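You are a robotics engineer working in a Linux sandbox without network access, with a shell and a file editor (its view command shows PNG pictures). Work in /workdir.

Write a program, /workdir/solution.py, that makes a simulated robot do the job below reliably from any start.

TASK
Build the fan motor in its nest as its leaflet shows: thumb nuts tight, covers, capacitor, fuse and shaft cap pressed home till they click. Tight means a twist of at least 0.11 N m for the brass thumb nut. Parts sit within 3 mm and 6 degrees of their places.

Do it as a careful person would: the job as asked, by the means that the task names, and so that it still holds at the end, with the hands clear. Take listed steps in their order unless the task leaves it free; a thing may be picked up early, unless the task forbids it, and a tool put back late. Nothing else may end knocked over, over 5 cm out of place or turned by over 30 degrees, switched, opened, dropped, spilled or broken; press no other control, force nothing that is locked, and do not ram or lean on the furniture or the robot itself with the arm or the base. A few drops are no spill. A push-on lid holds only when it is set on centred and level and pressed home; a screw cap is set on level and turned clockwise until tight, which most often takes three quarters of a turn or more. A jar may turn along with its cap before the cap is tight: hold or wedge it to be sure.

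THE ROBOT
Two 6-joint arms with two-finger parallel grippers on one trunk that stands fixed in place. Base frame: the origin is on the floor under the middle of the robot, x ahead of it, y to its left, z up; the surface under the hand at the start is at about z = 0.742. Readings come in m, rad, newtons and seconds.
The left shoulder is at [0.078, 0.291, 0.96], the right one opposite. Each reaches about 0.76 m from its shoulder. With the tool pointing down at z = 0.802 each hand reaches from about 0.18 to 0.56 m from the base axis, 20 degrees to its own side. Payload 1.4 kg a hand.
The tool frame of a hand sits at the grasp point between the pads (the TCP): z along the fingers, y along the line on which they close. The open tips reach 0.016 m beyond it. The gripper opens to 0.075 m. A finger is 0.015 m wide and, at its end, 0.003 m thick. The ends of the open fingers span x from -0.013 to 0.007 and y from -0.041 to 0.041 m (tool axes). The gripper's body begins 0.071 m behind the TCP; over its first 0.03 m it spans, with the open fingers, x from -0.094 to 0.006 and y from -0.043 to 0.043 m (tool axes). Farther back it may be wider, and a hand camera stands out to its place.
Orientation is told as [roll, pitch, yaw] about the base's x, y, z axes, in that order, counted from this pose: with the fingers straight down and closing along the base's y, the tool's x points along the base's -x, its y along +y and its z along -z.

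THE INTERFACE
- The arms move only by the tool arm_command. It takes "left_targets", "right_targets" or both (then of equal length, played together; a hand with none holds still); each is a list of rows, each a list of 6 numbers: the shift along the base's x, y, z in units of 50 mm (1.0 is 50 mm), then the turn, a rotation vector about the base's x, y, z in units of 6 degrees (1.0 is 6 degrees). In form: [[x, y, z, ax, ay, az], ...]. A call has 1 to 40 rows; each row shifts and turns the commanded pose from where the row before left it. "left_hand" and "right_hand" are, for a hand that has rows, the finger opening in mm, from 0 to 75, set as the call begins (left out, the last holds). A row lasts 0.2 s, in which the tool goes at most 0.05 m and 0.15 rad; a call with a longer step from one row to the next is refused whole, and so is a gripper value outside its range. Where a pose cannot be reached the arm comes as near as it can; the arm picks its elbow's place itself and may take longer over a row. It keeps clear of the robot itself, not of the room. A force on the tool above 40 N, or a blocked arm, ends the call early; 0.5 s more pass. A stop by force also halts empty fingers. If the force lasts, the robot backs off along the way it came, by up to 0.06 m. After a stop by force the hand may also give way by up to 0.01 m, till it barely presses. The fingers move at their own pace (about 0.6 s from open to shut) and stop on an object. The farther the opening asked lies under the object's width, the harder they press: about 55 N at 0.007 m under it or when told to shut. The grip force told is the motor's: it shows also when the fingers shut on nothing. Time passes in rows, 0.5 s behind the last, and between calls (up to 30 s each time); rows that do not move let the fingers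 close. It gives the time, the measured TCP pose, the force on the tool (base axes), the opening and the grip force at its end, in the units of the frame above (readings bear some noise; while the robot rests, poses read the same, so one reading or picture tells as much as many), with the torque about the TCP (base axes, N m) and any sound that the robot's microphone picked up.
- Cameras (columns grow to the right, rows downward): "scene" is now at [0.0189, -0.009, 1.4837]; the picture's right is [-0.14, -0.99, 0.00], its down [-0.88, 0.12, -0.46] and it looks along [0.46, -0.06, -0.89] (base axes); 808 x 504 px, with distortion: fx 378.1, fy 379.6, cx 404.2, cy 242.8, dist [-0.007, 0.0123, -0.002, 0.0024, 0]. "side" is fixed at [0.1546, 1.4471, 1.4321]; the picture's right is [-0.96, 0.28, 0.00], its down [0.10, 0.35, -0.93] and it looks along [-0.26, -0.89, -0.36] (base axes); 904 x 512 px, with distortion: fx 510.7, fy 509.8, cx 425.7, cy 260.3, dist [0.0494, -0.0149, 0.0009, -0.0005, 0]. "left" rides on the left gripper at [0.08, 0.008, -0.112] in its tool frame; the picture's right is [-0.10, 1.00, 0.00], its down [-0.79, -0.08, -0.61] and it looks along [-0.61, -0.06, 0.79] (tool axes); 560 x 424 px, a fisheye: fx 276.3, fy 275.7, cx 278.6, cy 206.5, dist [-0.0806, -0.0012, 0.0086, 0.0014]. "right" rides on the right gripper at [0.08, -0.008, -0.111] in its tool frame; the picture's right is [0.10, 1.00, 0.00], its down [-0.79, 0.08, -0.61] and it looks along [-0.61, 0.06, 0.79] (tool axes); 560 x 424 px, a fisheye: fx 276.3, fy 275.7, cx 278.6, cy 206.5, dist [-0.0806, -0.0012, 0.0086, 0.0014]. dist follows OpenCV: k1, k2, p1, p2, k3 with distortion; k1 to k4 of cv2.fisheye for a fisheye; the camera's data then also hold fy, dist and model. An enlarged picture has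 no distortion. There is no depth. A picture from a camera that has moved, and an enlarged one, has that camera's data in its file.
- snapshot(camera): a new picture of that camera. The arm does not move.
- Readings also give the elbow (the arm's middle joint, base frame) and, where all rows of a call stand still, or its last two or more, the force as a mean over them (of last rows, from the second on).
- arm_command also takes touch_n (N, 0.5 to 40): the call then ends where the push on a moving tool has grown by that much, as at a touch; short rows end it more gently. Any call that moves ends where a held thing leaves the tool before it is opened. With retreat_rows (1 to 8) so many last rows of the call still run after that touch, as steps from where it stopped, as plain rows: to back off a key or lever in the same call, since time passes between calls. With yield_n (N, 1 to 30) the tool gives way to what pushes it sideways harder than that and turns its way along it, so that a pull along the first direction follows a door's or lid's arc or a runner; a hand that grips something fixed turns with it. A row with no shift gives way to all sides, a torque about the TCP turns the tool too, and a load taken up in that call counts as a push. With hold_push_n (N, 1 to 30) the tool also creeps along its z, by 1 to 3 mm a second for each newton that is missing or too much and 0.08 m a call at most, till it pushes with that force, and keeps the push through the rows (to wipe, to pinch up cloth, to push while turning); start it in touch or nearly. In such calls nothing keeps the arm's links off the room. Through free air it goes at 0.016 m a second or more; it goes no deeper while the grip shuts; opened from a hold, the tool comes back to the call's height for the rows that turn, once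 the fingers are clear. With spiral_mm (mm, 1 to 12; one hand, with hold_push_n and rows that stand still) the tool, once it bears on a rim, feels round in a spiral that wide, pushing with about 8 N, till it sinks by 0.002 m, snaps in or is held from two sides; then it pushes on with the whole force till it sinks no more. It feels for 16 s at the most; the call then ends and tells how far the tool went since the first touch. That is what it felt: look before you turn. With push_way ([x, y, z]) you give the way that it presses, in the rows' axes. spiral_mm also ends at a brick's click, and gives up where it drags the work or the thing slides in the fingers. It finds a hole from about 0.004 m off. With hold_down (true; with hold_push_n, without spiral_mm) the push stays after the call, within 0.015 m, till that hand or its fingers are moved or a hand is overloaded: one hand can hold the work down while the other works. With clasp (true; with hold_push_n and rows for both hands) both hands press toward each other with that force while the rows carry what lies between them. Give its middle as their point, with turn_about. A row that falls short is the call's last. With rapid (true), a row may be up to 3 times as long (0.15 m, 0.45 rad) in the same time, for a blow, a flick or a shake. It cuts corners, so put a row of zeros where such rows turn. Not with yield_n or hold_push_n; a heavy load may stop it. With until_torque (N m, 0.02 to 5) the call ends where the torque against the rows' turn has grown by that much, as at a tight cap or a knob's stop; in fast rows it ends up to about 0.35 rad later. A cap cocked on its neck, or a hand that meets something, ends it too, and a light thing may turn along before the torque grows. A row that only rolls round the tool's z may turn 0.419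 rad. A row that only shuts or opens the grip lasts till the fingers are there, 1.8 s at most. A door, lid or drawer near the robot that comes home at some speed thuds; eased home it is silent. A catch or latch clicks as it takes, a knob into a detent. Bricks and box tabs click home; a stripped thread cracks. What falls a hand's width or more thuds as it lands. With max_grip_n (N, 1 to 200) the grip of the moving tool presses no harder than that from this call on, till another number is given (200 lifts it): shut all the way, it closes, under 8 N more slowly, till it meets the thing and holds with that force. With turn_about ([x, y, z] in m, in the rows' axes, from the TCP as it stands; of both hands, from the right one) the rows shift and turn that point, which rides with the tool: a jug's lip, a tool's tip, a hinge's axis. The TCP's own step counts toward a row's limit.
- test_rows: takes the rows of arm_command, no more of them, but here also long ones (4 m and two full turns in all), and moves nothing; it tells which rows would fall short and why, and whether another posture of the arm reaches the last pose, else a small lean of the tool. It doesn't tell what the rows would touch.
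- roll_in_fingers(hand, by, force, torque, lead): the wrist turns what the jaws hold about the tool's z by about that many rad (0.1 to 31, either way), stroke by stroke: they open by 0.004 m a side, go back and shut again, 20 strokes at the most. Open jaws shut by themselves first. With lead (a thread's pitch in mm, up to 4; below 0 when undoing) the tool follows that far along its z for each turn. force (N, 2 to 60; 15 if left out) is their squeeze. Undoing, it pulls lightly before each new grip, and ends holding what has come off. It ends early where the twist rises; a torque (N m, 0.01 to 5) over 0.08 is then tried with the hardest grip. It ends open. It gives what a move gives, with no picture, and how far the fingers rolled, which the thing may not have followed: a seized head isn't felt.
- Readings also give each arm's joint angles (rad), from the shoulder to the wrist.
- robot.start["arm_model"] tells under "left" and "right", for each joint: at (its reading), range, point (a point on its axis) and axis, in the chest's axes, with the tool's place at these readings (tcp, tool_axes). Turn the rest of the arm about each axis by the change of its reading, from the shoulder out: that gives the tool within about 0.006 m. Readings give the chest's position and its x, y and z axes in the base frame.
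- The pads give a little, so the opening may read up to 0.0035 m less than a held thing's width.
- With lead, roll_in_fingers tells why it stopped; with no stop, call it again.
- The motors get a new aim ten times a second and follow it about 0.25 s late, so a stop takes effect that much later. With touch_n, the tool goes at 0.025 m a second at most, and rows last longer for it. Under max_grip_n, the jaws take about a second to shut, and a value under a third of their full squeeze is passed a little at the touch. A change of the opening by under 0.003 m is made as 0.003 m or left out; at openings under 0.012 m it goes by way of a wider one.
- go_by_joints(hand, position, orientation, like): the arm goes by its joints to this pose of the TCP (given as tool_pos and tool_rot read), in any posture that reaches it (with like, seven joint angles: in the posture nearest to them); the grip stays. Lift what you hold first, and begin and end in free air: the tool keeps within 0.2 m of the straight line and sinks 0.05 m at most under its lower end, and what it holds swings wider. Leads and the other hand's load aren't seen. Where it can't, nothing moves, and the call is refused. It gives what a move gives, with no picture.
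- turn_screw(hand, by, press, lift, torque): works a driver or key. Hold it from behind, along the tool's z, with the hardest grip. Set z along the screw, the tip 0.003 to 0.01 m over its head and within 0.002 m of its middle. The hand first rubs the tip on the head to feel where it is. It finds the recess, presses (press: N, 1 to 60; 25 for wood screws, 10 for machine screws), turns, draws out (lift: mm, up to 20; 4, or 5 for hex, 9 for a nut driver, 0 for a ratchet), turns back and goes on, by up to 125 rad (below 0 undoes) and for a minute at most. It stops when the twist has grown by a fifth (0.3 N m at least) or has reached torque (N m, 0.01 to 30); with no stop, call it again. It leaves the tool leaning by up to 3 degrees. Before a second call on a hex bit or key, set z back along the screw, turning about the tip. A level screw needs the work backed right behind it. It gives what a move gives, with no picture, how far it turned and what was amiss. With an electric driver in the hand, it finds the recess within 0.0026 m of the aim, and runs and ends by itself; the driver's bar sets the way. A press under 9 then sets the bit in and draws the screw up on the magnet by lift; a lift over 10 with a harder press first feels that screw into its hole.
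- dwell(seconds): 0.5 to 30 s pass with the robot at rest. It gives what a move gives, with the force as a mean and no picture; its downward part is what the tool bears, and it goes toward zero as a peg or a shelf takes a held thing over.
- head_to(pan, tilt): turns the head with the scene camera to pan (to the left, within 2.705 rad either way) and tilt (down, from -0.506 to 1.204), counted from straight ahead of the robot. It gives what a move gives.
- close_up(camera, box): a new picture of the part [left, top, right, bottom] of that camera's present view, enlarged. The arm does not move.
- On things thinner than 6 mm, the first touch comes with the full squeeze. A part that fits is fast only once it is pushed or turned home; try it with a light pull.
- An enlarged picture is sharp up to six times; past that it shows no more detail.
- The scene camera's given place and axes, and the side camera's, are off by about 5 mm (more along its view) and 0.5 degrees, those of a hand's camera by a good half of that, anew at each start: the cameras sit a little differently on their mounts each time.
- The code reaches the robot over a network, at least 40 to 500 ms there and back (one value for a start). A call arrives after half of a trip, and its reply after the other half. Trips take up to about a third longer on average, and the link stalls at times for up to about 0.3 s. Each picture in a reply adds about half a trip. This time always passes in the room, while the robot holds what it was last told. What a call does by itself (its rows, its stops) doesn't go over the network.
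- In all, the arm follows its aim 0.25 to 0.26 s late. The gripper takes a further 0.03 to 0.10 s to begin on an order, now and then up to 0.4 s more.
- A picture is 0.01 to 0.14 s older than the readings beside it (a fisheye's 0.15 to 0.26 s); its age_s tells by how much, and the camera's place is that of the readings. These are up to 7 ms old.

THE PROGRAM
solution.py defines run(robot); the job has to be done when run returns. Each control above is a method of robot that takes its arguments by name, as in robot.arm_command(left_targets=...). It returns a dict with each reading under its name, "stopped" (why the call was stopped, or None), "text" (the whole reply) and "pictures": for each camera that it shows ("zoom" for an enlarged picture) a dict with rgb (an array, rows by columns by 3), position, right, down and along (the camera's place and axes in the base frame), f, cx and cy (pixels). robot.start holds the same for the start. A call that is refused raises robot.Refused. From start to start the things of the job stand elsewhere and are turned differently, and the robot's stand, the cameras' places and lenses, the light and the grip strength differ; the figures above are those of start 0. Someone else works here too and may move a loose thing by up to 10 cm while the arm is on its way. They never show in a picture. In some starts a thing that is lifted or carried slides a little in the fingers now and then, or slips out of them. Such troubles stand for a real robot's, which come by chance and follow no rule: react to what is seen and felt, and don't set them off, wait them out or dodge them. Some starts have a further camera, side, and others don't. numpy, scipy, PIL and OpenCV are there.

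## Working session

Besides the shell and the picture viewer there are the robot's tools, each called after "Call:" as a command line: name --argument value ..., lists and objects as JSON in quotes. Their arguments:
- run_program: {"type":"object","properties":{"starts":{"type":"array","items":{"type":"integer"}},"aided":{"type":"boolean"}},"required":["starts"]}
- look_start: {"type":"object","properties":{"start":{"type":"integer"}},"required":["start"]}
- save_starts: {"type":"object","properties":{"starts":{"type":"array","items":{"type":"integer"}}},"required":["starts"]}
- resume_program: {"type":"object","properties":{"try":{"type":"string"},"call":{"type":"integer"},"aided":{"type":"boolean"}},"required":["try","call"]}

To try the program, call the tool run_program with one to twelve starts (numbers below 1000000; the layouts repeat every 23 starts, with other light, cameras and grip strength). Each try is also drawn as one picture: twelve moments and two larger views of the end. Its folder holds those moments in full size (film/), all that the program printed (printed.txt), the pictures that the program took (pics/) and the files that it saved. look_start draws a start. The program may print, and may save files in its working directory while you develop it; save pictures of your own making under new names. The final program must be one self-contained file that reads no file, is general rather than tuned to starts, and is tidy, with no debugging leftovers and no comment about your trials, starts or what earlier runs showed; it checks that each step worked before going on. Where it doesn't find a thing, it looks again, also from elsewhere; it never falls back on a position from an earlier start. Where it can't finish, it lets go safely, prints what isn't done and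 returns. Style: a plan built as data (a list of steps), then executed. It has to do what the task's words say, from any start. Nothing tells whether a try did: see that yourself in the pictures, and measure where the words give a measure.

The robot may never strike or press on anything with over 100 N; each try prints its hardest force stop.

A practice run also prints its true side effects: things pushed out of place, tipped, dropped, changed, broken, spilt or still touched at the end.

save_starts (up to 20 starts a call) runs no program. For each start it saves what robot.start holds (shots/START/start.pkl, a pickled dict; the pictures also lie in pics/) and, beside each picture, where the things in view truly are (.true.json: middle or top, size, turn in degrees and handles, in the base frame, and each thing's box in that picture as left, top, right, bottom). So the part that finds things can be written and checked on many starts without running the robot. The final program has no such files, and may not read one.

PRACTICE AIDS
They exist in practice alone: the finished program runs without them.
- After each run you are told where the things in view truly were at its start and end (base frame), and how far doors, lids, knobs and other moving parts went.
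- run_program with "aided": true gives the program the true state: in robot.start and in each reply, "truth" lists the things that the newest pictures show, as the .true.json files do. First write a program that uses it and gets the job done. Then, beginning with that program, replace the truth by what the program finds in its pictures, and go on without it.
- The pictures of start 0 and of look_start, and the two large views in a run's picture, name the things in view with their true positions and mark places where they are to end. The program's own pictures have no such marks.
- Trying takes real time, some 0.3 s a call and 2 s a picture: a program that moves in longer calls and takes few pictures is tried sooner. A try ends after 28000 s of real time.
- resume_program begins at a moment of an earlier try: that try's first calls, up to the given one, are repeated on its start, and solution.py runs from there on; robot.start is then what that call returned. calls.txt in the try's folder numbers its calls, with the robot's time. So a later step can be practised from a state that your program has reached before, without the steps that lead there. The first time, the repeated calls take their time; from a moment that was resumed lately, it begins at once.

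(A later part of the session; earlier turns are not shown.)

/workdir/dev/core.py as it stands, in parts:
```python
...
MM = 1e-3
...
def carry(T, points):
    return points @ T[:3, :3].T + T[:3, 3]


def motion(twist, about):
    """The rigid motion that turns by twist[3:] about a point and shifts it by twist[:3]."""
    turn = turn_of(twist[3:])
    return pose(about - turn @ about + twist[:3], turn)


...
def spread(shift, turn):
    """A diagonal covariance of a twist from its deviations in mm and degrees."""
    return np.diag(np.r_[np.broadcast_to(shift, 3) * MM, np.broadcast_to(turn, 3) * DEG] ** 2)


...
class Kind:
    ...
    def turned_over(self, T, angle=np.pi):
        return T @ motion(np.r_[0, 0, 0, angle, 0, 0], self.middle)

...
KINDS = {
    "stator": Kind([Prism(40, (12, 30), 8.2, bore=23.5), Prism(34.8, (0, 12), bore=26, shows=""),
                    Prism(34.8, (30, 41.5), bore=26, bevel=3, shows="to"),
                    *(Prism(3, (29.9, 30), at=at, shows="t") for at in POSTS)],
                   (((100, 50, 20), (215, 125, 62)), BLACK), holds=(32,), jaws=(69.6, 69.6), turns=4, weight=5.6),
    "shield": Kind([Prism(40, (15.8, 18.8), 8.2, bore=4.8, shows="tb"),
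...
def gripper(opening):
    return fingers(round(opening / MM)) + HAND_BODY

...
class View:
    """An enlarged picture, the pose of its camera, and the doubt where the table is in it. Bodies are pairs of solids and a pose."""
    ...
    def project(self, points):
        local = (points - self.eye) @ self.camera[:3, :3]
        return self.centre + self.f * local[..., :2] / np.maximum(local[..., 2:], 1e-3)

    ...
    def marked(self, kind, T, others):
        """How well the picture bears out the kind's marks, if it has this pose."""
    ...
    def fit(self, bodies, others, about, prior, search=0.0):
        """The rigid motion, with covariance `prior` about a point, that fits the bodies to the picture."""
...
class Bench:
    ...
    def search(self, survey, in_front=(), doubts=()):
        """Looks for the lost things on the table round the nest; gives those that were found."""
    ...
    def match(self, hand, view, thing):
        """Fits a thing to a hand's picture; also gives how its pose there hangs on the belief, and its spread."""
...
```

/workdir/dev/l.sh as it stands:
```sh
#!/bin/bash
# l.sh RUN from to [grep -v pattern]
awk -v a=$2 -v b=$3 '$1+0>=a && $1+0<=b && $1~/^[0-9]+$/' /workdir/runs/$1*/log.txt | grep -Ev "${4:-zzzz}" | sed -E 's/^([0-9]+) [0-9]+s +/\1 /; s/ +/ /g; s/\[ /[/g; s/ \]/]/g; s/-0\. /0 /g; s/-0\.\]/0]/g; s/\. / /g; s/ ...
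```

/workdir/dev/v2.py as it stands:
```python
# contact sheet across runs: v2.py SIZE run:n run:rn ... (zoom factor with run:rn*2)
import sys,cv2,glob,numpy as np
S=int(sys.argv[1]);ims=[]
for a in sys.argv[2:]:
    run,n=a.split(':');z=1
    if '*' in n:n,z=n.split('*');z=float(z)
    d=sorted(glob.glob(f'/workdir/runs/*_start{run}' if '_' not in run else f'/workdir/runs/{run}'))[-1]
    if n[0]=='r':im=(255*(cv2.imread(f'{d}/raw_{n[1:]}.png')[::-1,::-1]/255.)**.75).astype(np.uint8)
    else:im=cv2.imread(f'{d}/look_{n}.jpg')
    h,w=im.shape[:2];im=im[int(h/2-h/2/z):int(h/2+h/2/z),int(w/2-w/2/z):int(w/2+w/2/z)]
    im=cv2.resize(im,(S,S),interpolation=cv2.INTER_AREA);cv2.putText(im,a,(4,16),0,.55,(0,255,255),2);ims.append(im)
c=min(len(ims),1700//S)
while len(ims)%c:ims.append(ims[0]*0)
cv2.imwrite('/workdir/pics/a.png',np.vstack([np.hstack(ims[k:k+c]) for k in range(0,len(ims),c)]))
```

View /workdir/pics/a.png

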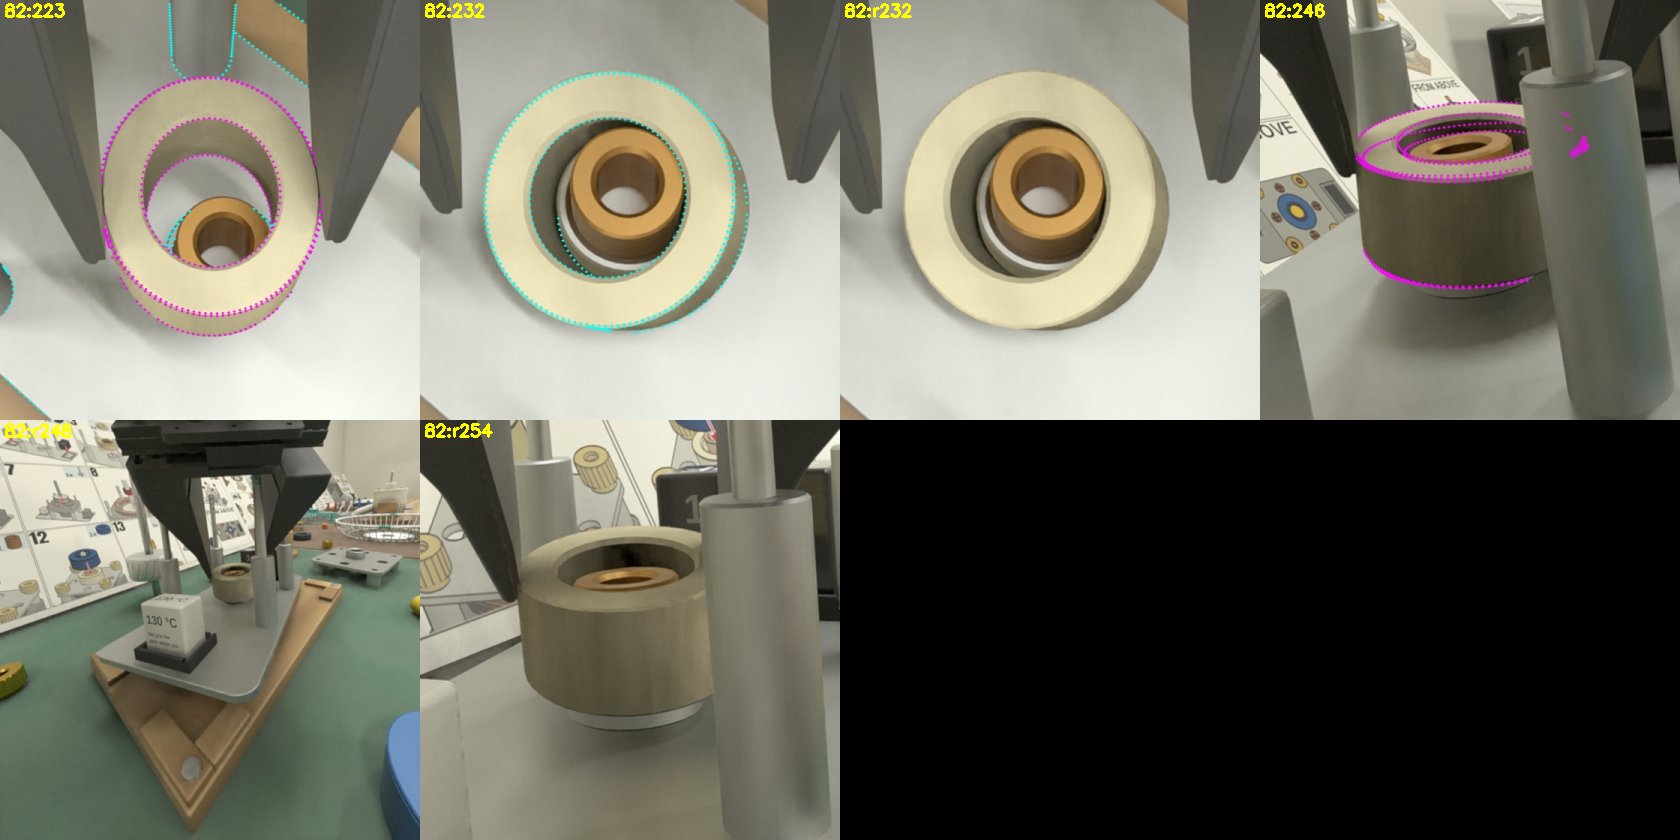

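```bash
cd /workdir; bash dev/l.sh 036_start71 130 171 "see nest ok|nudge" | cut -c1-135; python dev/v2.py 420 71:140 71:145 71:155 71:r155
```

```text
130 r approach.settle 16 tcp [468.5 -225.8 805.9] F [0.3 0.3 -1.2] w32.2 g0 
131 see capacitor ok sup 0.68 n190 d [-0.1 0.4 0.1] [0.2 0.1 0] at [116.8 -146.6 0] tilt [-0.1 0.2] yaw 152.2
131 marks 6.0>6.0 
132 r take.glide 9 tcp [480.5 -222 786] F [0.7 -0.2 1.3] w32.2 g0 
133 r take.glide 5 tcp [479.9 -222 772] F [-0.6 -0.9 0.4] w32.2 g0 
134 r take.grip 2 tcp [479.8 -222 771.5] F [0.2 -1.7 2.1] w17.0 g52 
135 r take.settle 20 at [117.3 -147.1 35.8] tilt [0 0.1] yaw 152.3 F [0.9 -0.2 -1.1] w17.0 g52 
136 see capacitor ok sup 0.69 n216 d [-1 0 1] [-0.8 1.6 1] at [116.6 -148.1 36.6] tilt [0.5 1.8] yaw 153.2
136 marks 6.0>6.0 
136 PLAN capacitor right pitch 20>22 final True cost 7.6 open 24 goal at [66 0 14.3] tilt [8 0] yaw 180.0
137 r travel.settle 25 at [64.3 -1.4 23.7] tilt [8 0.5] yaw -179.9 F [-2.5 -1.3 0.2] w17.0 g52 
139 see capacitor ok sup 0.71 n207 d [0.4 0.5 -0.8] [1.1 -1.1 -0.5] at [63.9 -4.4 21.2] tilt [8.3 -0.4] yaw 179.7
140 r line_up.settle 16 at [66.5 2.8 28] tilt [7.8 -0.4] yaw -179.7 F [-1 0 0.4] w17.0 g52 
142 see capacitor ok sup 0.74 n193 d [0.2 0.3 -0.2] [0.1 -0.1 -0.2] at [64.7 2.3 27.7] tilt [7.9 -0.4] yaw -179.8
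146 r enter.glide 3 at [66.8 1 17.4] tilt [7.9 -0.3] yaw 180.0 F [-0.9 -1.4 1.1] w17.0 g52 
147 r enter.rub 15 at [65.4 -0.4 15.6] tilt [8.1 0.1] yaw -179.8 F [-2.6 -1.4 -1.1] w17.0 g52 
149 see capacitor ok sup 0.69 n213 d [-0.1 0.1 0] [0.2 0.2 0.2] at [65.2 -0.5 16.1] tilt [8.4 0.1] yaw -179.7
150 r do.let_go 2 tcp [551.8 -86.8 788.6] F [-2.5 -1.2 -0.1] w17.0 g52 
151 r let_go.grip 2 tcp [552 -86.9 788.6] F [-1.4 -1.1 0.1] w24.0 g0 
152 r rise.glide 8 tcp [552.5 -87.9 813.3] F [-0.1 -0.7 -1.7] w24.0 g0 
153 r inspect.settle 16 tcp [552.1 -88.4 814.3] F [-1.9 -1 -0.3] w24.0 g0 
155 see capacitor NO sup 0.49 n276 d [0.2 0.6 1.2] [2.3 2 2.1] at [66 0 13] tilt [0 0] yaw -180.0
155 see capacitor NO sup 0.48 n272 d [0.2 0.7 1.2] [2.7 2.3 2.2] at [66 0 13] tilt [0 0] yaw -180.0
155 PRINT Trouble: the capacitor is not in its seat
156 r clear_hands.park 26 tcp [113.6 -505 993.8] F [0.2 -0.1 -0.5] w24.0 g0 
160 SURVEY lost []
160 PLAN capacitor None
160 PLAN capacitor None
160 PLAN capacitor None
160 PLAN capacitor None
160 PLAN capacitor None
160 PRINT Trouble: no grasp brings the capacitor to its place
164 SURVEY lost []
164 PLAN capacitor None
164 PLAN capacitor None
164 PLAN capacitor left pitch 50>50 final True cost 2.7 open 58 goal at [-215 -144.8 9] tilt [37.9 -42.9] yaw -34.4
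165 l travel.settle 38 tcp [580.9 341.8 781.5] F [-0.3 -0.3 -1.2] w58.0 g0 
166 see capacitor NO sup 0.41 n201 d [6.8 14.1 1.6] [0.5 -0.8 0.8] at [-188.5 313.9 9] tilt [56.2 11.4] yaw 25.6
166 see capacitor NO sup 0.41 n202 d [8.1 12.8 0.9] [0.9 0 0.4] at [-188.5 313.9 9] tilt [56.2 11.4] yaw 25.6
166 PRINT Trouble: the capacitor is not where it was
167 l clear_hands.park 23 tcp [101.6 518.7 997.3] F [0.8 0.3 0.9] w58.0 g0 
171 SURVEY lost []
171 ==== STEP 7 set the bush in
171 PLAN bush right pitch 16>16 final True cost 5.0 open 30 goal at [0 0 13] tilt [0 0] yaw 0.0[ WARN:0@0.006] global loadsave.cpp:275 findDecoder imread_('/workdir/runs/036_start71/look_140.jpg'): can't open/read file: check file path/integrity
Traceback (most recent call last):
  File "/workdir/dev/v2.py", line 10, in <module>
    h,w=im.shape[:2];im=im[int(h/2-h/2/z):int(h/2+h/2/z),int(w/2-w/2/z):int(w/2+w/2/z)]
        ^^^^^^^^
AttributeError: 'NoneType' object has no attribute 'shape'
```

```bash
cd /workdir; python dev/v2.py 420 71:149 71:155 71:r155 71:166; cat src/30_vision.py
```

```text
# ---------------------------------------------------------------- fitting solids to a picture

def camera_of(picture):
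    axes = np.array([picture["right"], picture["down"], picture["along"]]).T
    return pose(picture["position"], Rotation.from_matrix(axes).as_matrix())


def in_sight(eye, points, bodies):
    """Which points no body hides from the eye."""
    seen = np.ones(len(points), bool)
    for solids, T in bodies:
        back = inverse(T)
        start, local = carry(back, eye), carry(back, points)
        for solid in solids:
            seen[seen] = ~solid.hides(start, local[seen], 0.9 * MM)
    return seen


class View:
    """An enlarged picture, the pose of its camera, and the doubt where the table is in it. Bodies are pairs of solids and a pose."""

    TONES = np.array([[0.33, 0.34, 0.33], [0.9, -0.9, 0.0], [0.35, 0.35, -0.7]], np.float32)
    RIM = 48

    def __init__(self, picture, camera, doubt=spread(0, 0)):
        self.rgb, self.f = picture["rgb"], picture["f"]
        self.centre = np.array([picture["cx"], picture["cy"]])
        self.size = np.array(self.rgb.shape[1::-1])
        self.camera, self.doubt = camera, doubt
        exposure = np.float32(np.clip(95 / (np.median(self.rgb[::4, ::4].mean(-1)) + 1), 0.9, 2))
        self.tones = cv2.GaussianBlur(self.rgb * exposure, (0, 0), 1.0) @ self.TONES.T
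        self.responses = {}

    @property
    def eye(self):
        return self.camera[:3, 3]

    def depth(self, points):
        return (points - self.eye) @ self.camera[:3, 2]

    def project(self, points):
        local = (points - self.eye) @ self.camera[:3, :3]
        return self.centre + self.f * local[..., :2] / np.maximum(local[..., 2:], 1e-3)

    def holds(self, pixels, margin=0):
        return ((pixels > margin) & (pixels < self.size - 1 - margin)).all(-1)

    def onto_level(self, pixels, z):
        rays = np.concatenate([(pixels - self.centre) / self.f, np.ones_like(pixels[..., :1])], -1)
        rays = rays @ self.camera[:3, :3].T
        return self.eye + rays * (z - self.eye[2]) / rays[..., 2:]

    @staticmethod
    def sample(image, pixels):
        grid = pixels.astype(np.float32).reshape(len(pixels), -1, 2)
        out = cv2.remap(image, grid, None, cv2.INTER_LINEAR, borderMode=cv2.BORDER_REPLICATE)
        return out.reshape(pixels.shape[:-1] + image.shape[2:])

    def visible(self, points, bodies):
        seen = self.holds(self.project(points), 4)
        seen[seen] = in_sight(self.eye, points[seen], bodies)
        return seen

    def silhouette(self, bodies):
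        mask = np.zeros(self.rgb.shape[:2], np.uint8)
        for solids, T in bodies:
            for solid in solids:
                corners = carry(T, solid.corners)
                corners = corners[self.depth(corners) > 0.01]
                if len(corners) > 2:
                    cv2.fillConvexPoly(mask, cv2.convexHull(self.project(corners).round().astype(np.int32)), 1)
        return mask

    def marked(self, kind, T, others):
        """How well the picture bears out the kind's marks, if it has this pose."""
        score = 0.0
        for mark in kind.marks:
            pairs = carry(T, mark.pairs * MM)
            weight = min(1, 2.5 * T[:3, :3] @ mark.normal @ unit(self.eye - pairs[0].mean(0)) - 0.5)
            seen = weight > 0 and self.visible(pairs[0], others)
            if np.mean(seen) > 0.5:
                a, b = self.sample(self.tones, self.project(pairs[:, seen]))[..., 0]
                contrast = np.percentile(np.abs(a - b) / (np.maximum(a, b) + 20), 85)
                score += weight * mark.sign * np.log(np.clip(contrast / mark.level, 0.3, 4))
        return score

    def right_way_round(self, kind, T, others, lead=0.0):
        """Of the ways in which a marked thing could rest within the same outline, the one that its marks show, and by what lead."""
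        ways = 4 if kind.square else 2
        turned = [T, *(kind.turned_over(T, 2 * np.pi * k / ways) for k in range(1, ways))]
        scores = np.array([self.marked(kind, one, others) + lead * (one is T) for one in turned])
        return turned[scores.argmax()], np.ptp(np.sort(scores)[-2:])

    def edges(self, bodies, others=(), gap=7):
        """Points and tangents of the visible edges of the bodies, some `gap` pixels apart."""
        points, tangents = [np.zeros((0, 3))], [np.zeros((0, 3))]
        for solids, T in bodies:
            eye = carry(inverse(T), self.eye)
            for solid in solids:
                step = gap * max(np.linalg.norm(solid.middle - eye), 0.05) / self.f
                p, t = solid.edges(eye, min(step, max(4 * MM, solid.radius / 4)))
                points.append(carry(T, p))
                tangents.append(t @ T[:3, :3].T)
        points, tangents = np.vstack(points), np.vstack(tangents)
        seen = self.visible(points, [*bodies, *others])
        return points[seen], tangents[seen]

    def normals(self, points, tangents):
        pixels = self.project(points)
        along = unit(self.project(points + 1e-4 * tangents) - pixels)
        return pixels, along @ np.array([[0, 1], [-1, 0]])

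    def crossings(self, pixels, normals, reach):
        """Offsets and weights of the picture's edges along each normal."""
        steps = np.arange(-reach - 2, reach + 3)
        along = normals @ np.array([[0, -1], [1, 0]])
        grid = (pixels[:, None, None] + steps[None, :, None, None] * normals[:, None, None]
                + np.array([-2.5, 0, 2.5])[None, None, :, None] * along[:, None, None])
        strip = self.sample(self.tones, grid)
        profile = strip.mean(2)
        slope = np.linalg.norm(profile[:, 2:] - profile[:, :-2], axis=-1) / 2
        sideways = np.linalg.norm(strip[:, 2:-2, 2] - strip[:, 2:-2, 0], axis=-1) / 5
        left, mid, right = slope[:, :-2], slope[:, 1:-1], slope[:, 2:]
        peak = (mid > left) & (mid >= right)
        offsets = steps[2:-2] + np.where(peak, (right - left) / np.maximum(2 * (2 * mid - left - right), 1e-6), 0)
        weights = peak * mid ** 2 / (mid ** 2 + 3.0 ** 2 + (3 * sideways) ** 2) * (mid / (mid + 6)) ** 0.5
        return offsets, weights

    def response(self, shrink):
        """Edge strength in eight directions on a picture shrunk by a whole factor."""
        if shrink not in self.responses:
            w, h = self.size // shrink
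            small = cv2.resize(self.tones[:h * shrink, :w * shrink], (w, h), interpolation=cv2.INTER_AREA)
            dx, dy = (cv2.Sobel(small, cv2.CV_32F, k, 1 - k) / 8 for k in (1, 0))
            xx, xy, yy = (dx * dx).sum(-1), (dx * dy).sum(-1), (dy * dy).sum(-1)
            c, s = np.cos(np.arange(8) * np.pi / 8), np.sin(np.arange(8) * np.pi / 8)
            maps = [(a * a * xx + 2 * a * b * xy + b * b * yy) / (xx + yy + 16) for a, b in zip(c, s)]
            maps = [(m ** 3).astype(np.float32) for m in maps]
            self.responses[shrink] = [np.pad(m - 0.7 * cv2.blur(m, (9, 9)), self.RIM) for m in maps]
        return self.responses[shrink]

    def shifts(self, bodies, others, about, prior, reach, count=3):
        """The best few twists, pure shifts within reach, that lay the edges on the picture's; with scores."""
        points, tangents = self.edges(bodies, others, 8)
        if len(points) < 8:
            return [(0.0, np.zeros(6))]
        scale = np.median(self.depth(points)) / self.f
        shrink = int(np.clip(round(reach / scale / 16), 1, 5))
        r = min(int(reach / scale / shrink) + 1, self.RIM - 1)
        pixels, normals = self.normals(points, tangents)
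        maps = self.response(shrink)
        bins = np.round(heading(normals.T) / (np.pi / 8)).astype(int) % 8
        score = np.zeros((2 * r + 1, 2 * r + 1), np.float32)
        for (u, v), b in zip(((pixels + 0.5) / shrink).astype(int) + self.RIM - r, bins):
            score += maps[b][v:v + 2 * r + 1, u:u + 2 * r + 1]
        rows, cols = np.nonzero(score == cv2.dilate(score, np.ones((5, 5))))
        order = np.argsort(-score[rows, cols])[:count]
        ray = (about - self.eye) / self.depth(about)
        across = self.camera[:3, :2] - np.outer(self.camera[:3, 2], ray @ self.camera[:3, :2])
        blend = prior[:3, :3] @ across @ np.linalg.inv(across.T @ prior[:3, :3] @ across) * scale * shrink
        return [(score[v, u] / len(points) ** 0.7, np.r_[blend @ [u - r, v - r], 0, 0, 0])
                for v, u in zip(rows[order], cols[order]) if score[v, u] >= min(0.6 * score.max(), score.max())]

    def settle(self, bodies, others, about, prior, twist, widths):
        """Draws the bodies' edges onto the picture's, from a twist, with ever narrower windows."""
        information = np.linalg.inv(prior)
        for width in widths:
            start = motion(twist, about)
            points, tangents = self.edges([(s, start @ T) for s, T in bodies], others)
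            if len(points) < 8:
                return Fit(np.eye(4), about, np.zeros((6, 6)), 0.0, 0)
            pixels, normals = self.normals(points, tangents)
            offsets, weights = self.crossings(pixels, normals, int(3 * width) + 2)
            local = (points - self.eye) @ self.camera[:3, :3]
            pull = np.c_[normals, -(normals * local[:, :2]).sum(1) / local[:, 2]] * self.f / local[:, 2:]
            pull = pull @ self.camera[:3, :3].T
            rates = np.c_[pull, np.cross(points - about - twist[:3], pull)]
            step = np.zeros(6)
            for _ in range(5):
                match = weights * np.exp(-0.5 * ((offsets - (rates @ step)[:, None]) / width) ** 2)
                total = match.sum(1)
                trust = total / (total + 0.15) * min(1, 60 / len(points)) ** 0.5 / max(width, 1) ** 2
                aim = (match * offsets).sum(1) / np.maximum(total, 1e-9)
                gain = rates.T @ (rates * trust[:, None])
                step = np.linalg.solve(gain + information, rates.T @ (trust * aim) - information @ twist)
            twist = twist_of(motion(step, about + twist[:3]) @ start, about)
        return Fit(motion(twist, about), about, gain, float(np.minimum(total / 0.5, 1).mean()), len(points))

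    def fit(self, bodies, others, about, prior, search=0.0):
        """The rigid motion, with covariance `prior` about a point, that fits the bodies to the picture."""
        starts = [np.zeros(6)]
        if search:
            ray, scored = unit(about - self.eye), []
            for way in (np.r_[ray, 0, 0, 0], np.r_[0, 0, 0, ray]):
                step = 1.3 * prior @ way / np.sqrt(way @ prior @ way)
                starts += [step, -step]
            for start in starts:
                tried = [(solids, motion(start, about) @ T) for solids, T in bodies]
                scored += [(score, start + shift)
                           for score, shift in self.shifts(tried, others, about + start[:3], prior, search, 2)]
            starts = [start for _, start in sorted(scored, key=lambda one: -one[0])[:3]]
        fits = [self.settle(bodies, others, about, prior, start, (6, 4, 2.5, 1.6, 1.1)) for start in starts]
        return max(fits, key=lambda fit: fit.support * fit.count ** 0.3)

    def resting_fits(self, kind, pixel, others, attitudes, reach):
        """The support and the pose of some good fits of a kind on the table near a pixel, at any turn."""
        fits = []
        for attitude in attitudes:
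            place = self.onto_level(pixel, carry(kind.resting((0, 0), 0, attitude), kind.bulk.middle)[2])
            level = attitude in (LYING, ON_EDGE)
            prior = self.doubt + (spread((10, 10, 2), 9) if level and kind.height > 0.1 else spread((10, 10, 0.3), (0.2, 0.2, 8)))
            period = 2 * np.pi / (max(kind.turns, 1) if not level else 1 if len(kind.solids) > 1 else 2)
            step, tries = np.clip(0.005 / kind.radius, 5 * DEG, 15 * DEG), []
            for yaw in np.arange(0, period, step) if level or kind.turns else [0.0]:
                T = kind.resting(place, yaw, attitude)
                score, twist = self.shifts([(kind.solids, T)], others, place, prior, reach, 1)[0]
                tries.append((score, moved(T, twist[:3])))
            for _, T in sorted(tries, key=lambda one: -one[0])[:3]:
                fit = self.fit([(kind.solids, T)], others, carry(T, kind.bulk.middle), prior)
                fits.append((fit.support, fit.motion @ T))
        return fits


@dataclass
class Fit:
    motion: np.ndarray
    about: np.ndarray
    gain: np.ndarray
    support: float
    count: int
```

View /workdir/pics/a.png

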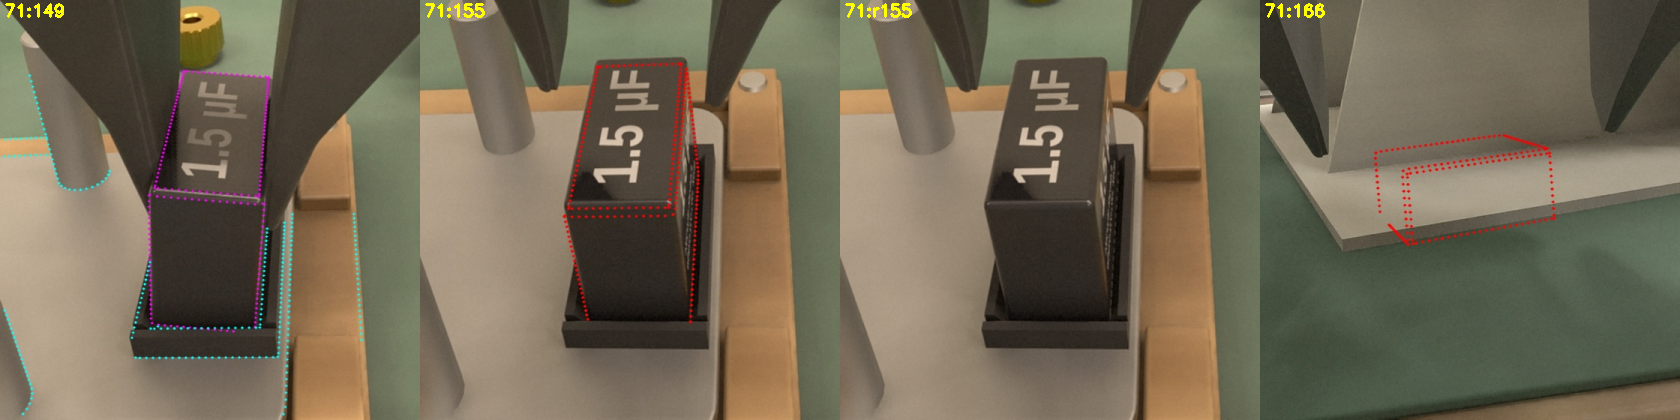

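```bash
cd /workdir; cat > dev/sup.py <<'E'
import sys,glob,re,collections,numpy as np
D=collections.defaultdict(list)
for d in sorted(sum((glob.glob(f'/workdir/runs/{a}*') for a in sys.argv[1:]),[])):
    ctx='';lastn=None
    for l in open(d+'/log.txt'):
        m=re.match(r'(\d+) \d+s +([lr]) (\S+) ',l)
        if m:ctx=m[3];continue
        m=re.match(r'(\d+) \d+s +see (.*) (ok|NO) sup (\S+)',l)
        if m:
            c='insp' if 'inspect' in ctx else 'take' if ctx=='take.settle' else 'screw' if 'screw' in ctx or 'stroke' in ctx else 'fit' if re.search('enter|line_up|nudge',ctx) else 'trav'
            if m[1]!=lastn or m[2]==lastk:
                if m[1]==lastn:D[m[2],c].pop()
                D[m[2],c].append((float(m[4]),d.split('start')[1]+':'+m[1]));lastk=m[2]
            lastn=m[1]
for k in sorted({k for k,_ in D}):
    print(k,' | '.join('%s %.2f %s'%(c,np.median([x for x,_ in D[k,c]]),' '.join('%.2f@%s'%x for x in sorted(D[k,c])[:3] if x[0]<.58)) for c in('trav','take','fit','insp','screw') if D[k,c]))
E
python dev/sup.py 036; bash dev/l.sh 036_start73 566 602 "see nest ok" | cut -c1-125
```

```text
black cover trav 0.87  | take 0.80  | fit 0.84 0.48@73:254 | insp 0.83 
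blue cover trav 0.71  | take 0.72  | fit 0.70  | insp 0.75 
bush trav 0.86  | take 0.84  | fit 0.80  | insp 0.79 
capacitor trav 0.75 0.41@71:166 0.54@82:121 | take 0.71 0.49@72:122 | fit 0.71  | insp 0.67 0.48@71:155
felt ring trav 0.78 0.17@82:268 0.47@82:254 0.57@71:951 | take 0.69  | fit 0.68  | insp 0.74 
fuse trav 0.75 0.50@75:28 0.56@69:55 0.57@82:38 | take 0.70 0.50@73:36 0.55@71:37 0.56@78:36 | fit 0.76  | insp 0.76 
nest trav 0.77 0.29@82:248 0.31@82:249 | fit 0.75 0.56@78:459 | insp 0.76  | screw 0.73 
nut trav 0.81  | take 0.84  | fit 0.82  | insp 0.81  | screw 0.75 
rotor trav 0.65 0.51@75:326 0.52@75:324 0.53@73:346 | take 0.60 0.53@73:358 0.53@75:352 0.57@72:339 | fit 0.61 0.54@75:359 | insp 0.86 
shaft cap trav 0.88  | take 0.86  | fit 0.82  | insp 0.91 
shield trav 0.83 0.16@75:396 | take 0.86  | fit 0.82  | insp 0.83 
spacer trav 0.84  | take 0.74  | fit 0.73  | insp 0.84 
stator trav 0.83  | take 0.87  | fit 0.83  | insp 0.81 
566 r stroke.settle 27 tcp [524.8 -257.3 852.5] F [0.4 -1.1 0.5] w25.7 g0 Tz-0.01
567 r stroke.settle 16 tcp [522 -258.8 845.7] F [2 0.6 -0.6] w25.7 g0 Tz0.00
568 r stroke.settle 16 tcp [523.3 -258.9 849.9] F [2.3 0 0.1] w25.7 g0 Tz-0.05
569 r turn_nut.stroke 17 tcp [523.3 -256.2 850.2] F [4.1 -0.9 2] w16.7 g50 Tz0.05
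570 r stroke.settle 27 tcp [524.8 -258.1 854.3] F [-1.7 -0.1 0.4] w26.7 g0 Tz-0.03
571 r stroke.settle 16 tcp [525.3 -258.4 851.5] F [0.7 0.2 -0.1] w26.7 g0 Tz-0.01
572 r turn_nut.stroke 17 tcp [523.2 -256.8 851.9] F [2.2 -0.8 2.1] w16.4 g51 Tz0.02
573 r stroke.settle 27 tcp [522.3 -259.1 852.7] F [0.3 0.3 -0.2] w26.4 g0 Tz-0.02
574 r turn_nut.stroke 17 tcp [523.5 -256.5 853] F [1.7 -0.8 2.5] w16.7 g51 Tz0.02
575 r stroke.settle 27 tcp [522.2 -260.7 849.1] F [-0.4 0.6 -0.7] w26.7 g0 Tz-0.02
576 r turn_nut.stroke 17 tcp [523.7 -256.7 849.6] F [2.7 -1.2 2] w16.4 g51 Tz0.32
577 r stroke.settle 27 tcp [524.8 -257.6 850.7] F [-0.1 0 -0.1] w26.4 g0 Tz0.01
578 STOPPED stopped in row 14 (right hand): the held thing left the tool; the commanded pose is now the measured one
579 r turn_nut.stroke 17 tcp [535.5 -249.8 856.7] F [0.3 0.2 -0.6] w0.0 g40 Tz0.00
580 r stroke.settle 23 tcp [525.1 -256.9 852.3] F [0.2 1 0.3] w26.0 g0 Tz0.03
580 TWIST 0.000 sweep 124 lean 4 asked 6.7 turns
581 r screw_down.settle 20 tcp [524 -259.3 872.8] F [1.8 -0.1 -0.1] w26.0 g0 
583 see nut ok sup 0.74 n168 d [-0.5 0 -4.7] [0.1 0 0] at [-31.3 31.4 86.1] tilt [-0.4 0.4] yaw 105.0
584 r screw_down.settle 19 tcp [523.7 -259.6 849.3] F [1.2 -0.1 0.3] w26.0 g0 
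585 STOPPED stopped in row 14 (right hand): the held thing left the tool; the commanded pose is now the measured one
586 r turn_nut.stroke 17 tcp [537.6 -251.9 852.5] F [0.3 -0.2 0.2] w0.0 g39 Tz0.03
587 r stroke.settle 23 tcp [524.6 -259.5 845.9] F [2.6 0 0.2] w26.0 g0 Tz0.05
587 TWIST 0.000 sweep 124 lean 4 asked 2.0 turns
588 r screw_down.settle 21 tcp [524.2 -258.3 876.9] F [0 0.7 0.3] w26.0 g0 
590 see nut ok sup 0.71 n163 d [-0.2 -0.1 0] [0.2 0 0] at [-31.3 31.3 86.2] tilt [-0.2 0.4] yaw 105.0
591 r screw_down.settle 20 tcp [524.3 -261.4 851.6] F [-1.8 0.5 -0.2] w26.0 g0 
592 r turn_nut.stroke 17 tcp [525.5 -259.1 852.1] F [-1.3 -1.9 1.7] w16.7 g52 Tz0.26
593 r stroke.settle 27 tcp [522.5 -259.9 846.9] F [1.4 -0.1 0] w26.7 g0 Tz0.03
594 STOPPED stopped in row 14 (right hand): the held thing left the tool; the commanded pose is now the measured one
595 r turn_nut.stroke 17 tcp [536.5 -250.7 854.2] F [0.1 0 0.8] w0.0 g39 Tz-0.02
596 r stroke.settle 23 tcp [523.4 -259.4 846.7] F [0.4 0.2 -0.2] w26.0 g0 Tz-0.03
596 TWIST 0.000 sweep 124 lean 4 asked 2.0 turns
597 r screw_down.settle 21 tcp [524.4 -259.6 873.3] F [-0.2 0.4 0.1] w26.0 g0 
599 see nut ok sup 0.71 n172 d [-0.2 0 -0.1] [-0.1 0 0] at [-31.3 31.2 86.1] tilt [-0.2 0.4] yaw 105.0
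600 r screw_down.settle 20 tcp [524 -259.3 851.1] F [-1.7 -0.3 -0.9] w26.0 g0 
601 STOPPED stopped in row 17 (right hand): the held thing left the tool; the commanded pose is now the measured one
602 r turn_nut.stroke 17 tcp [538.5 -258.3 853.8] F [-0.3 0.8 0] w0.0 g39 Tz-0.04
```

```bash
cd /workdir; bash dev/l.sh 036_start71 985 1081 | grep -E "marks|OTHERW|PLAN|see shaft" | cut -c1-130 | head -36; bash dev/l.sh 036_start72 15 70 | grep -E "marks|OTHERW|PLAN|see fuse" | cut -c1-140 | head -36
```

```text
1007 PLAN shaft cap left pitch -18>72 final True cost 6.9 open 28 goal at [0 0 130.5] tilt [0 0] yaw 0.0
1011 see shaft cap ok sup 0.82 n87 d [-2.3 0.9 7] [-2.2 -0.7 -2.5] at [-222.2 -146.8 7] tilt [45 -35.5] yaw -38.8
1011 marks 0.3>6.0 FLIP
1011 OTHERWISE shaft cap at [-205.3 -160.1 7.3] tilt [-45 35.5] yaw -38.8
1011 PLAN shaft cap right pitch -19>72 final True cost 7.9 open 28 goal at [0 0 130.5] tilt [0 0] yaw -0.0
1015 see shaft cap ok sup 0.82 n58 d [2.8 -4.3 0.2] [0.1 0 -0.1] at [-201.6 -160.8 7.3] tilt [-45 35.5] yaw -38.9
1015 marks 6.0>6.0 
1017 see shaft cap ok sup 0.73 n84 d [1 -1.1 7] [3.3 -0.4 -0.2] at [-197.2 -168 7.4] tilt [-44.9 35.5] yaw 142.3
1017 marks 6.0>4.6 
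1019 see shaft cap ok sup 0.76 n78 d [0.7 -0.1 5] [0.5 -0.2 0] at [-196.8 -168.6 7.4] tilt [-45 35.5] yaw 142.2
1019 marks 4.6>6.0 FLIP
1019 OTHERWISE shaft cap at [-213.7 -155.3 7.7] tilt [45 -35.5] yaw 142.2
1019 PLAN shaft cap left pitch -19>72 final True cost 6.7 open 28 goal at [0 0 130.5] tilt [0 0] yaw 0.0
1023 see shaft cap ok sup 0.94 n86 d [2.6 8.5 5.5] [-2.1 -0.6 0] at [-221.4 -148 7.7] tilt [44.9 -35.6] yaw -39.5
1023 marks 6.0>4.1 FLIP
1023 OTHERWISE shaft cap at [-204.5 -161.4 7.8] tilt [-44.9 35.6] yaw -39.5
1023 PLAN shaft cap right pitch -18>72 final True cost 7.5 open 28 goal at [0 0 130.5] tilt [0 0] yaw -0.0
1027 see shaft cap ok sup 0.77 n86 d [3.4 -3.1 6.8] [3.5 -0.4 -0.1] at [-197.3 -168.8 7.8] tilt [-44.9 35.6] yaw 141.7
1027 marks 4.1>0.5 
1029 see shaft cap ok sup 0.74 n84 d [0.9 0.5 4.2] [0.5 -0.2 0] at [-197 -169.2 7.9] tilt [-44.9 35.6] yaw 141.8
1029 marks 0.5>6.0 FLIP
1029 OTHERWISE shaft cap at [-213.8 -155.9 8.4] tilt [44.9 -35.6] yaw 141.8
1029 PLAN shaft cap left pitch -19>72 final True cost 6.6 open 28 goal at [0 0 130.5] tilt [0 0] yaw 0.0
1033 see shaft cap ok sup 0.91 n84 d [2.4 8.8 4] [-1.9 -0.5 -0.1] at [-221.2 -148.6 8.4] tilt [44.8 -35.7] yaw 141.9
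1033 marks 6.0>4.0 FLIP
1033 OTHERWISE shaft cap at [-204.4 -162 8.3] tilt [-44.8 35.7] yaw 141.9
1033 PLAN shaft cap right pitch -18>72 final True cost 7.3 open 28 goal at [0 0 130.5] tilt [0 0] yaw -0.0
1037 see shaft cap ok sup 0.70 n84 d [3.8 -2.8 5] [3.5 -0.4 0] at [-197.1 -168.9 8.3] tilt [-44.9 35.6] yaw 141.6
1037 marks 4.0>1.4 
1039 see shaft cap ok sup 0.75 n84 d [0.9 0 5.6] [-0.3 -0.3 0] at [-197.4 -168.1 8.3] tilt [-44.9 35.6] yaw 141.5
1039 marks 1.4>5.4 FLIP
1039 OTHERWISE shaft cap at [-214.3 -154.8 8.9] tilt [44.9 -35.6] yaw 141.5
1039 PLAN shaft cap left pitch -20>72 final True cost 6.5 open 28 goal at [0 0 130.5] tilt [0 0] yaw 0.0
1043 see shaft cap ok sup 0.93 n84 d [2.7 7.6 3.9] [-1.9 -0.6 0] at [-221.1 -147.8 8.9] tilt [44.8 -35.7] yaw 141.2
1043 marks 5.4>5.2 FLIP
1043 OTHERWISE shaft cap at [-204.3 -161.2 8.7] tilt [-44.8 35.7] yaw 141.2
23 PLAN fuse left pitch 50>-40 final False cost 10.2 open 36 goal at [-178.1 -159.3 0] tilt [0 0] yaw 164.9
27 see fuse ok sup 0.61 n219 d [2.4 9.6 3.5] [1.9 -0.8 -1.5] at [84 -190.3 7] tilt [-52.1 23.8] yaw 155.7
27 marks 0.3>0.0 FLIP
27 OTHERWISE fuse at [62.2 -180.3 7.5] tilt [52.1 -23.8] yaw 155.7
27 PLAN fuse left pitch 5>6 final False cost 13.4 open 36 goal at [-166.3 -161.4 7] tilt [-56.4 10] yaw 156.8
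29 see fuse ok sup 0.71 n158 d [-4.8 -13.5 -11.7] [0.2 0.5 0.1] at [71.6 -181.3 7.4] tilt [52.3 -23.4] yaw 157.6
29 marks 0.0>0.8 FLIP
29 OTHERWISE fuse at [87.4 -175.3 7.1] tilt [-23.5 -52.3] yaw 157.6
29 PLAN fuse left pitch 2>2 final False cost 13.8 open 36 goal at [-166.3 -161.4 7] tilt [-56.4 10] yaw 133.0
31 see fuse ok sup 0.80 n183 d [-0.4 4.6 4.6] [-0.5 0.2 0.2] at [83.2 -175.8 7.2] tilt [-23.4 -52.3] yaw 162.6
31 marks 0.8>4.0 FLIP
31 OTHERWISE fuse at [73.4 -197.7 7.2] tilt [23.4 52.3] yaw 162.6
31 PLAN fuse right pitch 2>2 final False cost 13.8 open 36 goal at [83.8 -131.7 7] tilt [-56.4 10] yaw 123.5
34 see fuse ok sup 0.84 n177 d [-2.8 2.2 -1.1] [-0.1 0.2 0.2] at [71.2 -198.8 7.2] tilt [23.2 52.4] yaw 161.8
34 marks 4.0>0.5 
36 see fuse ok sup 0.84 n177 d [0 0.1 0] [0 0 0] at [71.2 -198.8 7.2] tilt [23.2 52.4] yaw 161.9
36 marks 0.5>4.7 FLIP
36 OTHERWISE fuse at [80.9 -176.9 7.2] tilt [-23.2 -52.4] yaw 161.9
36 PLAN fuse left pitch 2>2 final False cost 13.5 open 36 goal at [-166.3 -161.4 7] tilt [-56.4 10] yaw 111.6
40 see fuse ok sup 0.80 n176 d [0.5 -2.2 1.7] [-0.4 0.1 -0.1] at [81.5 -176.8 7.2] tilt [-23.3 -52.3] yaw 171.0
40 marks 4.7>2.5 
45 see fuse ok sup 0.87 n184 d [2.2 -0.9 -1.6] [-0.9 0 -0.2] at [81.7 -174.4 40] tilt [-23.5 -52.3] yaw 131.3
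45 marks 2.5>6.0 
47 see fuse ok sup 0.80 n195 d [0.3 0.3 0.6] [-0.3 -0.1 0.2] at [-161.1 -160.6 28.7] tilt [-56.4 9.8] yaw -24.8
51 PLAN fuse left pitch -38>52 final True cost 9.7 open 36 goal at [-66 0 13] tilt [0 0] yaw -0.0
54 see fuse ok sup 0.76 n180 d [-2.3 -3.3 -0.5] [0.5 -0.2 0.2] at [-163.7 -163.1 7] tilt [-56.5 9.7] yaw 160.6
54 marks 6.0>6.0 
56 see fuse ok sup 0.76 n180 d [0 -0.3 -0.3] [0.2 -0.1 0] at [-163.5 -163.1 7] tilt [-56.5 9.7] yaw 160.7
56 marks 6.0>6.0 
63 see fuse ok sup 0.66 n237 d [-0.1 0.7 -2.6] [1.3 1.8 0.2] at [-164.9 -163.2 40] tilt [-56.5 9.5] yaw -139.3
63 marks 6.0>6.0 
63 PLAN fuse left pitch -38>51 final True cost 3.4 open 28 goal at [-66 0 13] tilt [0 0] yaw -0.0
67 see fuse ok sup 0.89 n118 d [0 2.3 0.7] [0.2 -0.2 0] at [-68.8 -0.6 26.7] tilt [0.5 -0.1] yaw 0.3
```

```bash
cd /workdir; python dev/v2.py 300 71:r1011*1.8 71:1015*1.8 71:r1015*1.8 71:1019*1.8 71:r1019*1.8 71:r1023*1.8 72:r27*1.5 72:r29*1.5 72:r31*1.5 72:r34*1.5 72:r40*1.5 72:r45*1.5; cat dev/mk2.py | head -60
```

```text
import sys,pickle;sys.path.insert(0,'/workdir/dev')
from core import *
np.set_printoptions(precision=2,suppress=True,linewidth=200)
U=[u for u in pickle.load(open('/tmp/marksU.pkl','rb')) if u[2]!='shaft cap']
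for r,ns in(('032_start24',(324,326,622,624,630,638,640,645,653,670,742,753,755,760)),('032_start46',(702,704,710))):
  for n in ns:
    d='/workdir/runs/'+r;k=KINDS['shaft cap']
    pic,cam,tool,w,nm,T=pickle.load(open(f'{d}/v_{n}.pkl','rb'));pic['rgb']=cv2.imread(f'{d}/raw_{n}.png')[...,::-1].copy();V=View(pic,cam)
    f=V.fit([(k.solids,T)],[(gripper(w)[:3],tool)],carry(T,k.middle),spread(4,3),.015);U.append((r[-2:],n,nm,pic,cam,tool,w,f.motion@T,f.support))
ims=[]
for i,(r,n,name,pic,cam,tool,w,T,s) in enumerate(U):
    V=View(pic,cam);k=KINDS[name];T,mg=V.right_way_round(k,T,[(gripper(w)[:3],tool)])
    u=V.project(carry(T,k.corners));c=(u.min(0)+u.max(0))/2;h=np.ptp(u,axis=0).max()*.6
    im=(255*(V.rgb/255.)**.8).astype(np.uint8);cv2.arrowedLine(im,tuple(V.project(carry(T,UP*k.height)).astype(int).tolist()),tuple(V.project(carry(T,UP*(k.height+.005))).astype(int).tolist()),(255,0,255),5)
    im=cv2.resize(cv2.getRectSubPix(im,(int(2*h),int(2*h)),tuple(c)),(140,140),interpolation=cv2.INTER_AREA)[::-1,::-1,::-1].copy()
    cv2.putText(im,'%s:%d %.1f'%(r,n,mg),(2,12),0,.45,(0,0,255) if mg<1 else (0,255,255),1);ims.append((mg-100*(name=='shaft cap'),im))
ims=[m for _,m in sorted(ims,key=lambda x:x[0])][:36]
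cv2.imwrite('/workdir/pics/a.png',np.vstack([np.hstack(ims[k:k+12]) for k in range(0,len(ims),12)]))
```

View /workdir/pics/a.png

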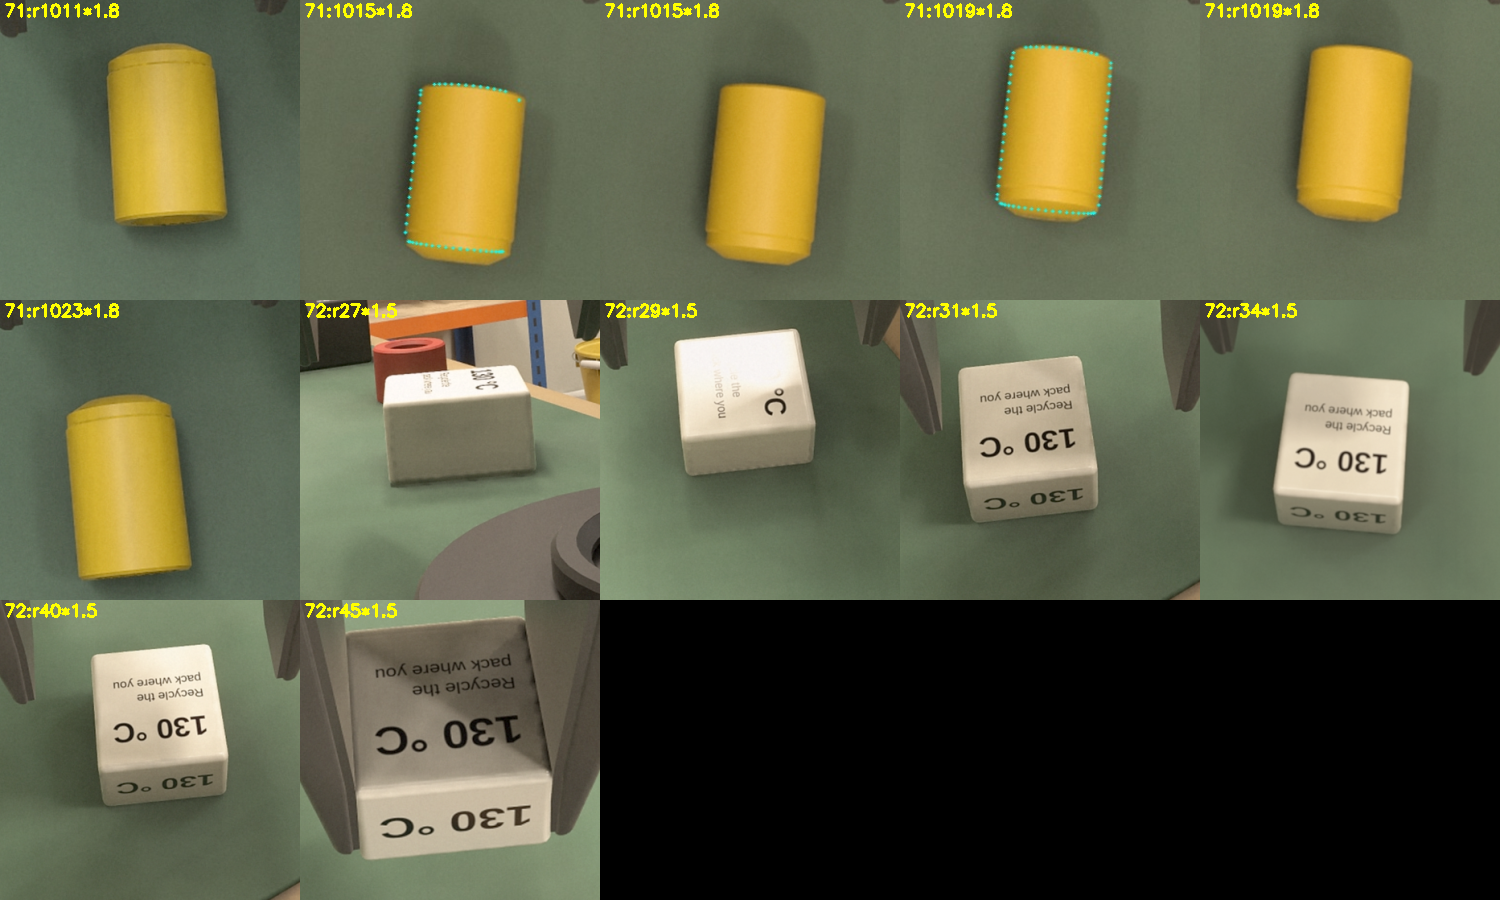

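```bash
cd /workdir; cat > dev/mk3.py <<'E'
import sys,pickle;sys.path.insert(0,'/workdir/dev')
from core import *
import glob
np.set_printoptions(precision=2,suppress=True,linewidth=200)
def load(a,run='036'):
    s,n=a.split(':');d=sorted(glob.glob(f'/workdir/runs/*_start{s}'))[-1]
    pic,cam,tool,w,nm,T=pickle.load(open(f'{d}/v_{n}.pkl','rb'));pic['rgb']=cv2.imread(f'{d}/raw_{n}.png')[...,::-1].copy()
    return View(pic,cam),tool,w,nm,T
if __name__=='__main__':
  ims=[]
  for a in sys.argv[1:]:
    V,tool,w,nm,T=load(a);k=KINDS[nm];oth=[(gripper(w)[:3],tool)]
    f=V.fit([(k.solids,T)],oth,carry(T,k.middle),spread(4,3),.015);T=f.motion@T
    print(a,'tool x',tool[:3,0],'z',T[:3,2],[round(V.marked(k,k.turned_over(T,j*np.pi/2),oth),1) for j in range(4)])
    im=V.rgb.copy()
    for m in k.marks:
        if T[:3,:3]@m.normal@(V.eye-T[:3,3])>0:
            for u in V.project(carry(T,m.pairs[0]*MM)):cv2.circle(im,tuple(u.astype(int).tolist()),1,(255,0,0) if m.sign>0 else (0,0,255),-1)
    u=V.project(carry(T,k.corners));c=(u.min(0)+u.max(0))/2;h=np.ptp(u,axis=0).max()*.6
    ims.append(cv2.resize(cv2.getRectSubPix(im,(int(2*h),int(2*h)),tuple(c)),(300,300))[::-1,::-1,::-1])
  cv2.imwrite('/workdir/pics/a.png',np.hstack(ims))
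E
python dev/mk3.py 72:31 72:34 72:40 72:45
```

```text
72:31 tool x [-0.91  0.41 -0.03] z [-0.91  0.41  0.  ] [np.float64(4.7), np.float64(-1.8), np.float64(-3.0), np.float64(-2.2)]
72:34 tool x [-0.91  0.41 -0.04] z [ 0.91 -0.4  -0.  ] [np.float64(-2.9), np.float64(-1.3), np.float64(4.1), np.float64(-1.0)]
72:40 tool x [-0.91  0.4  -0.03] z [-0.91  0.41  0.  ] [np.float64(4.1), np.float64(-1.8), np.float64(-3.2), np.float64(-2.2)]
72:45 tool x [-0.91  0.41 -0.02] z [-0.91  0.41 -0.  ] [np.float64(2.7), np.float64(-2.4), np.float64(-2.7), np.float64(-2.2)]
```

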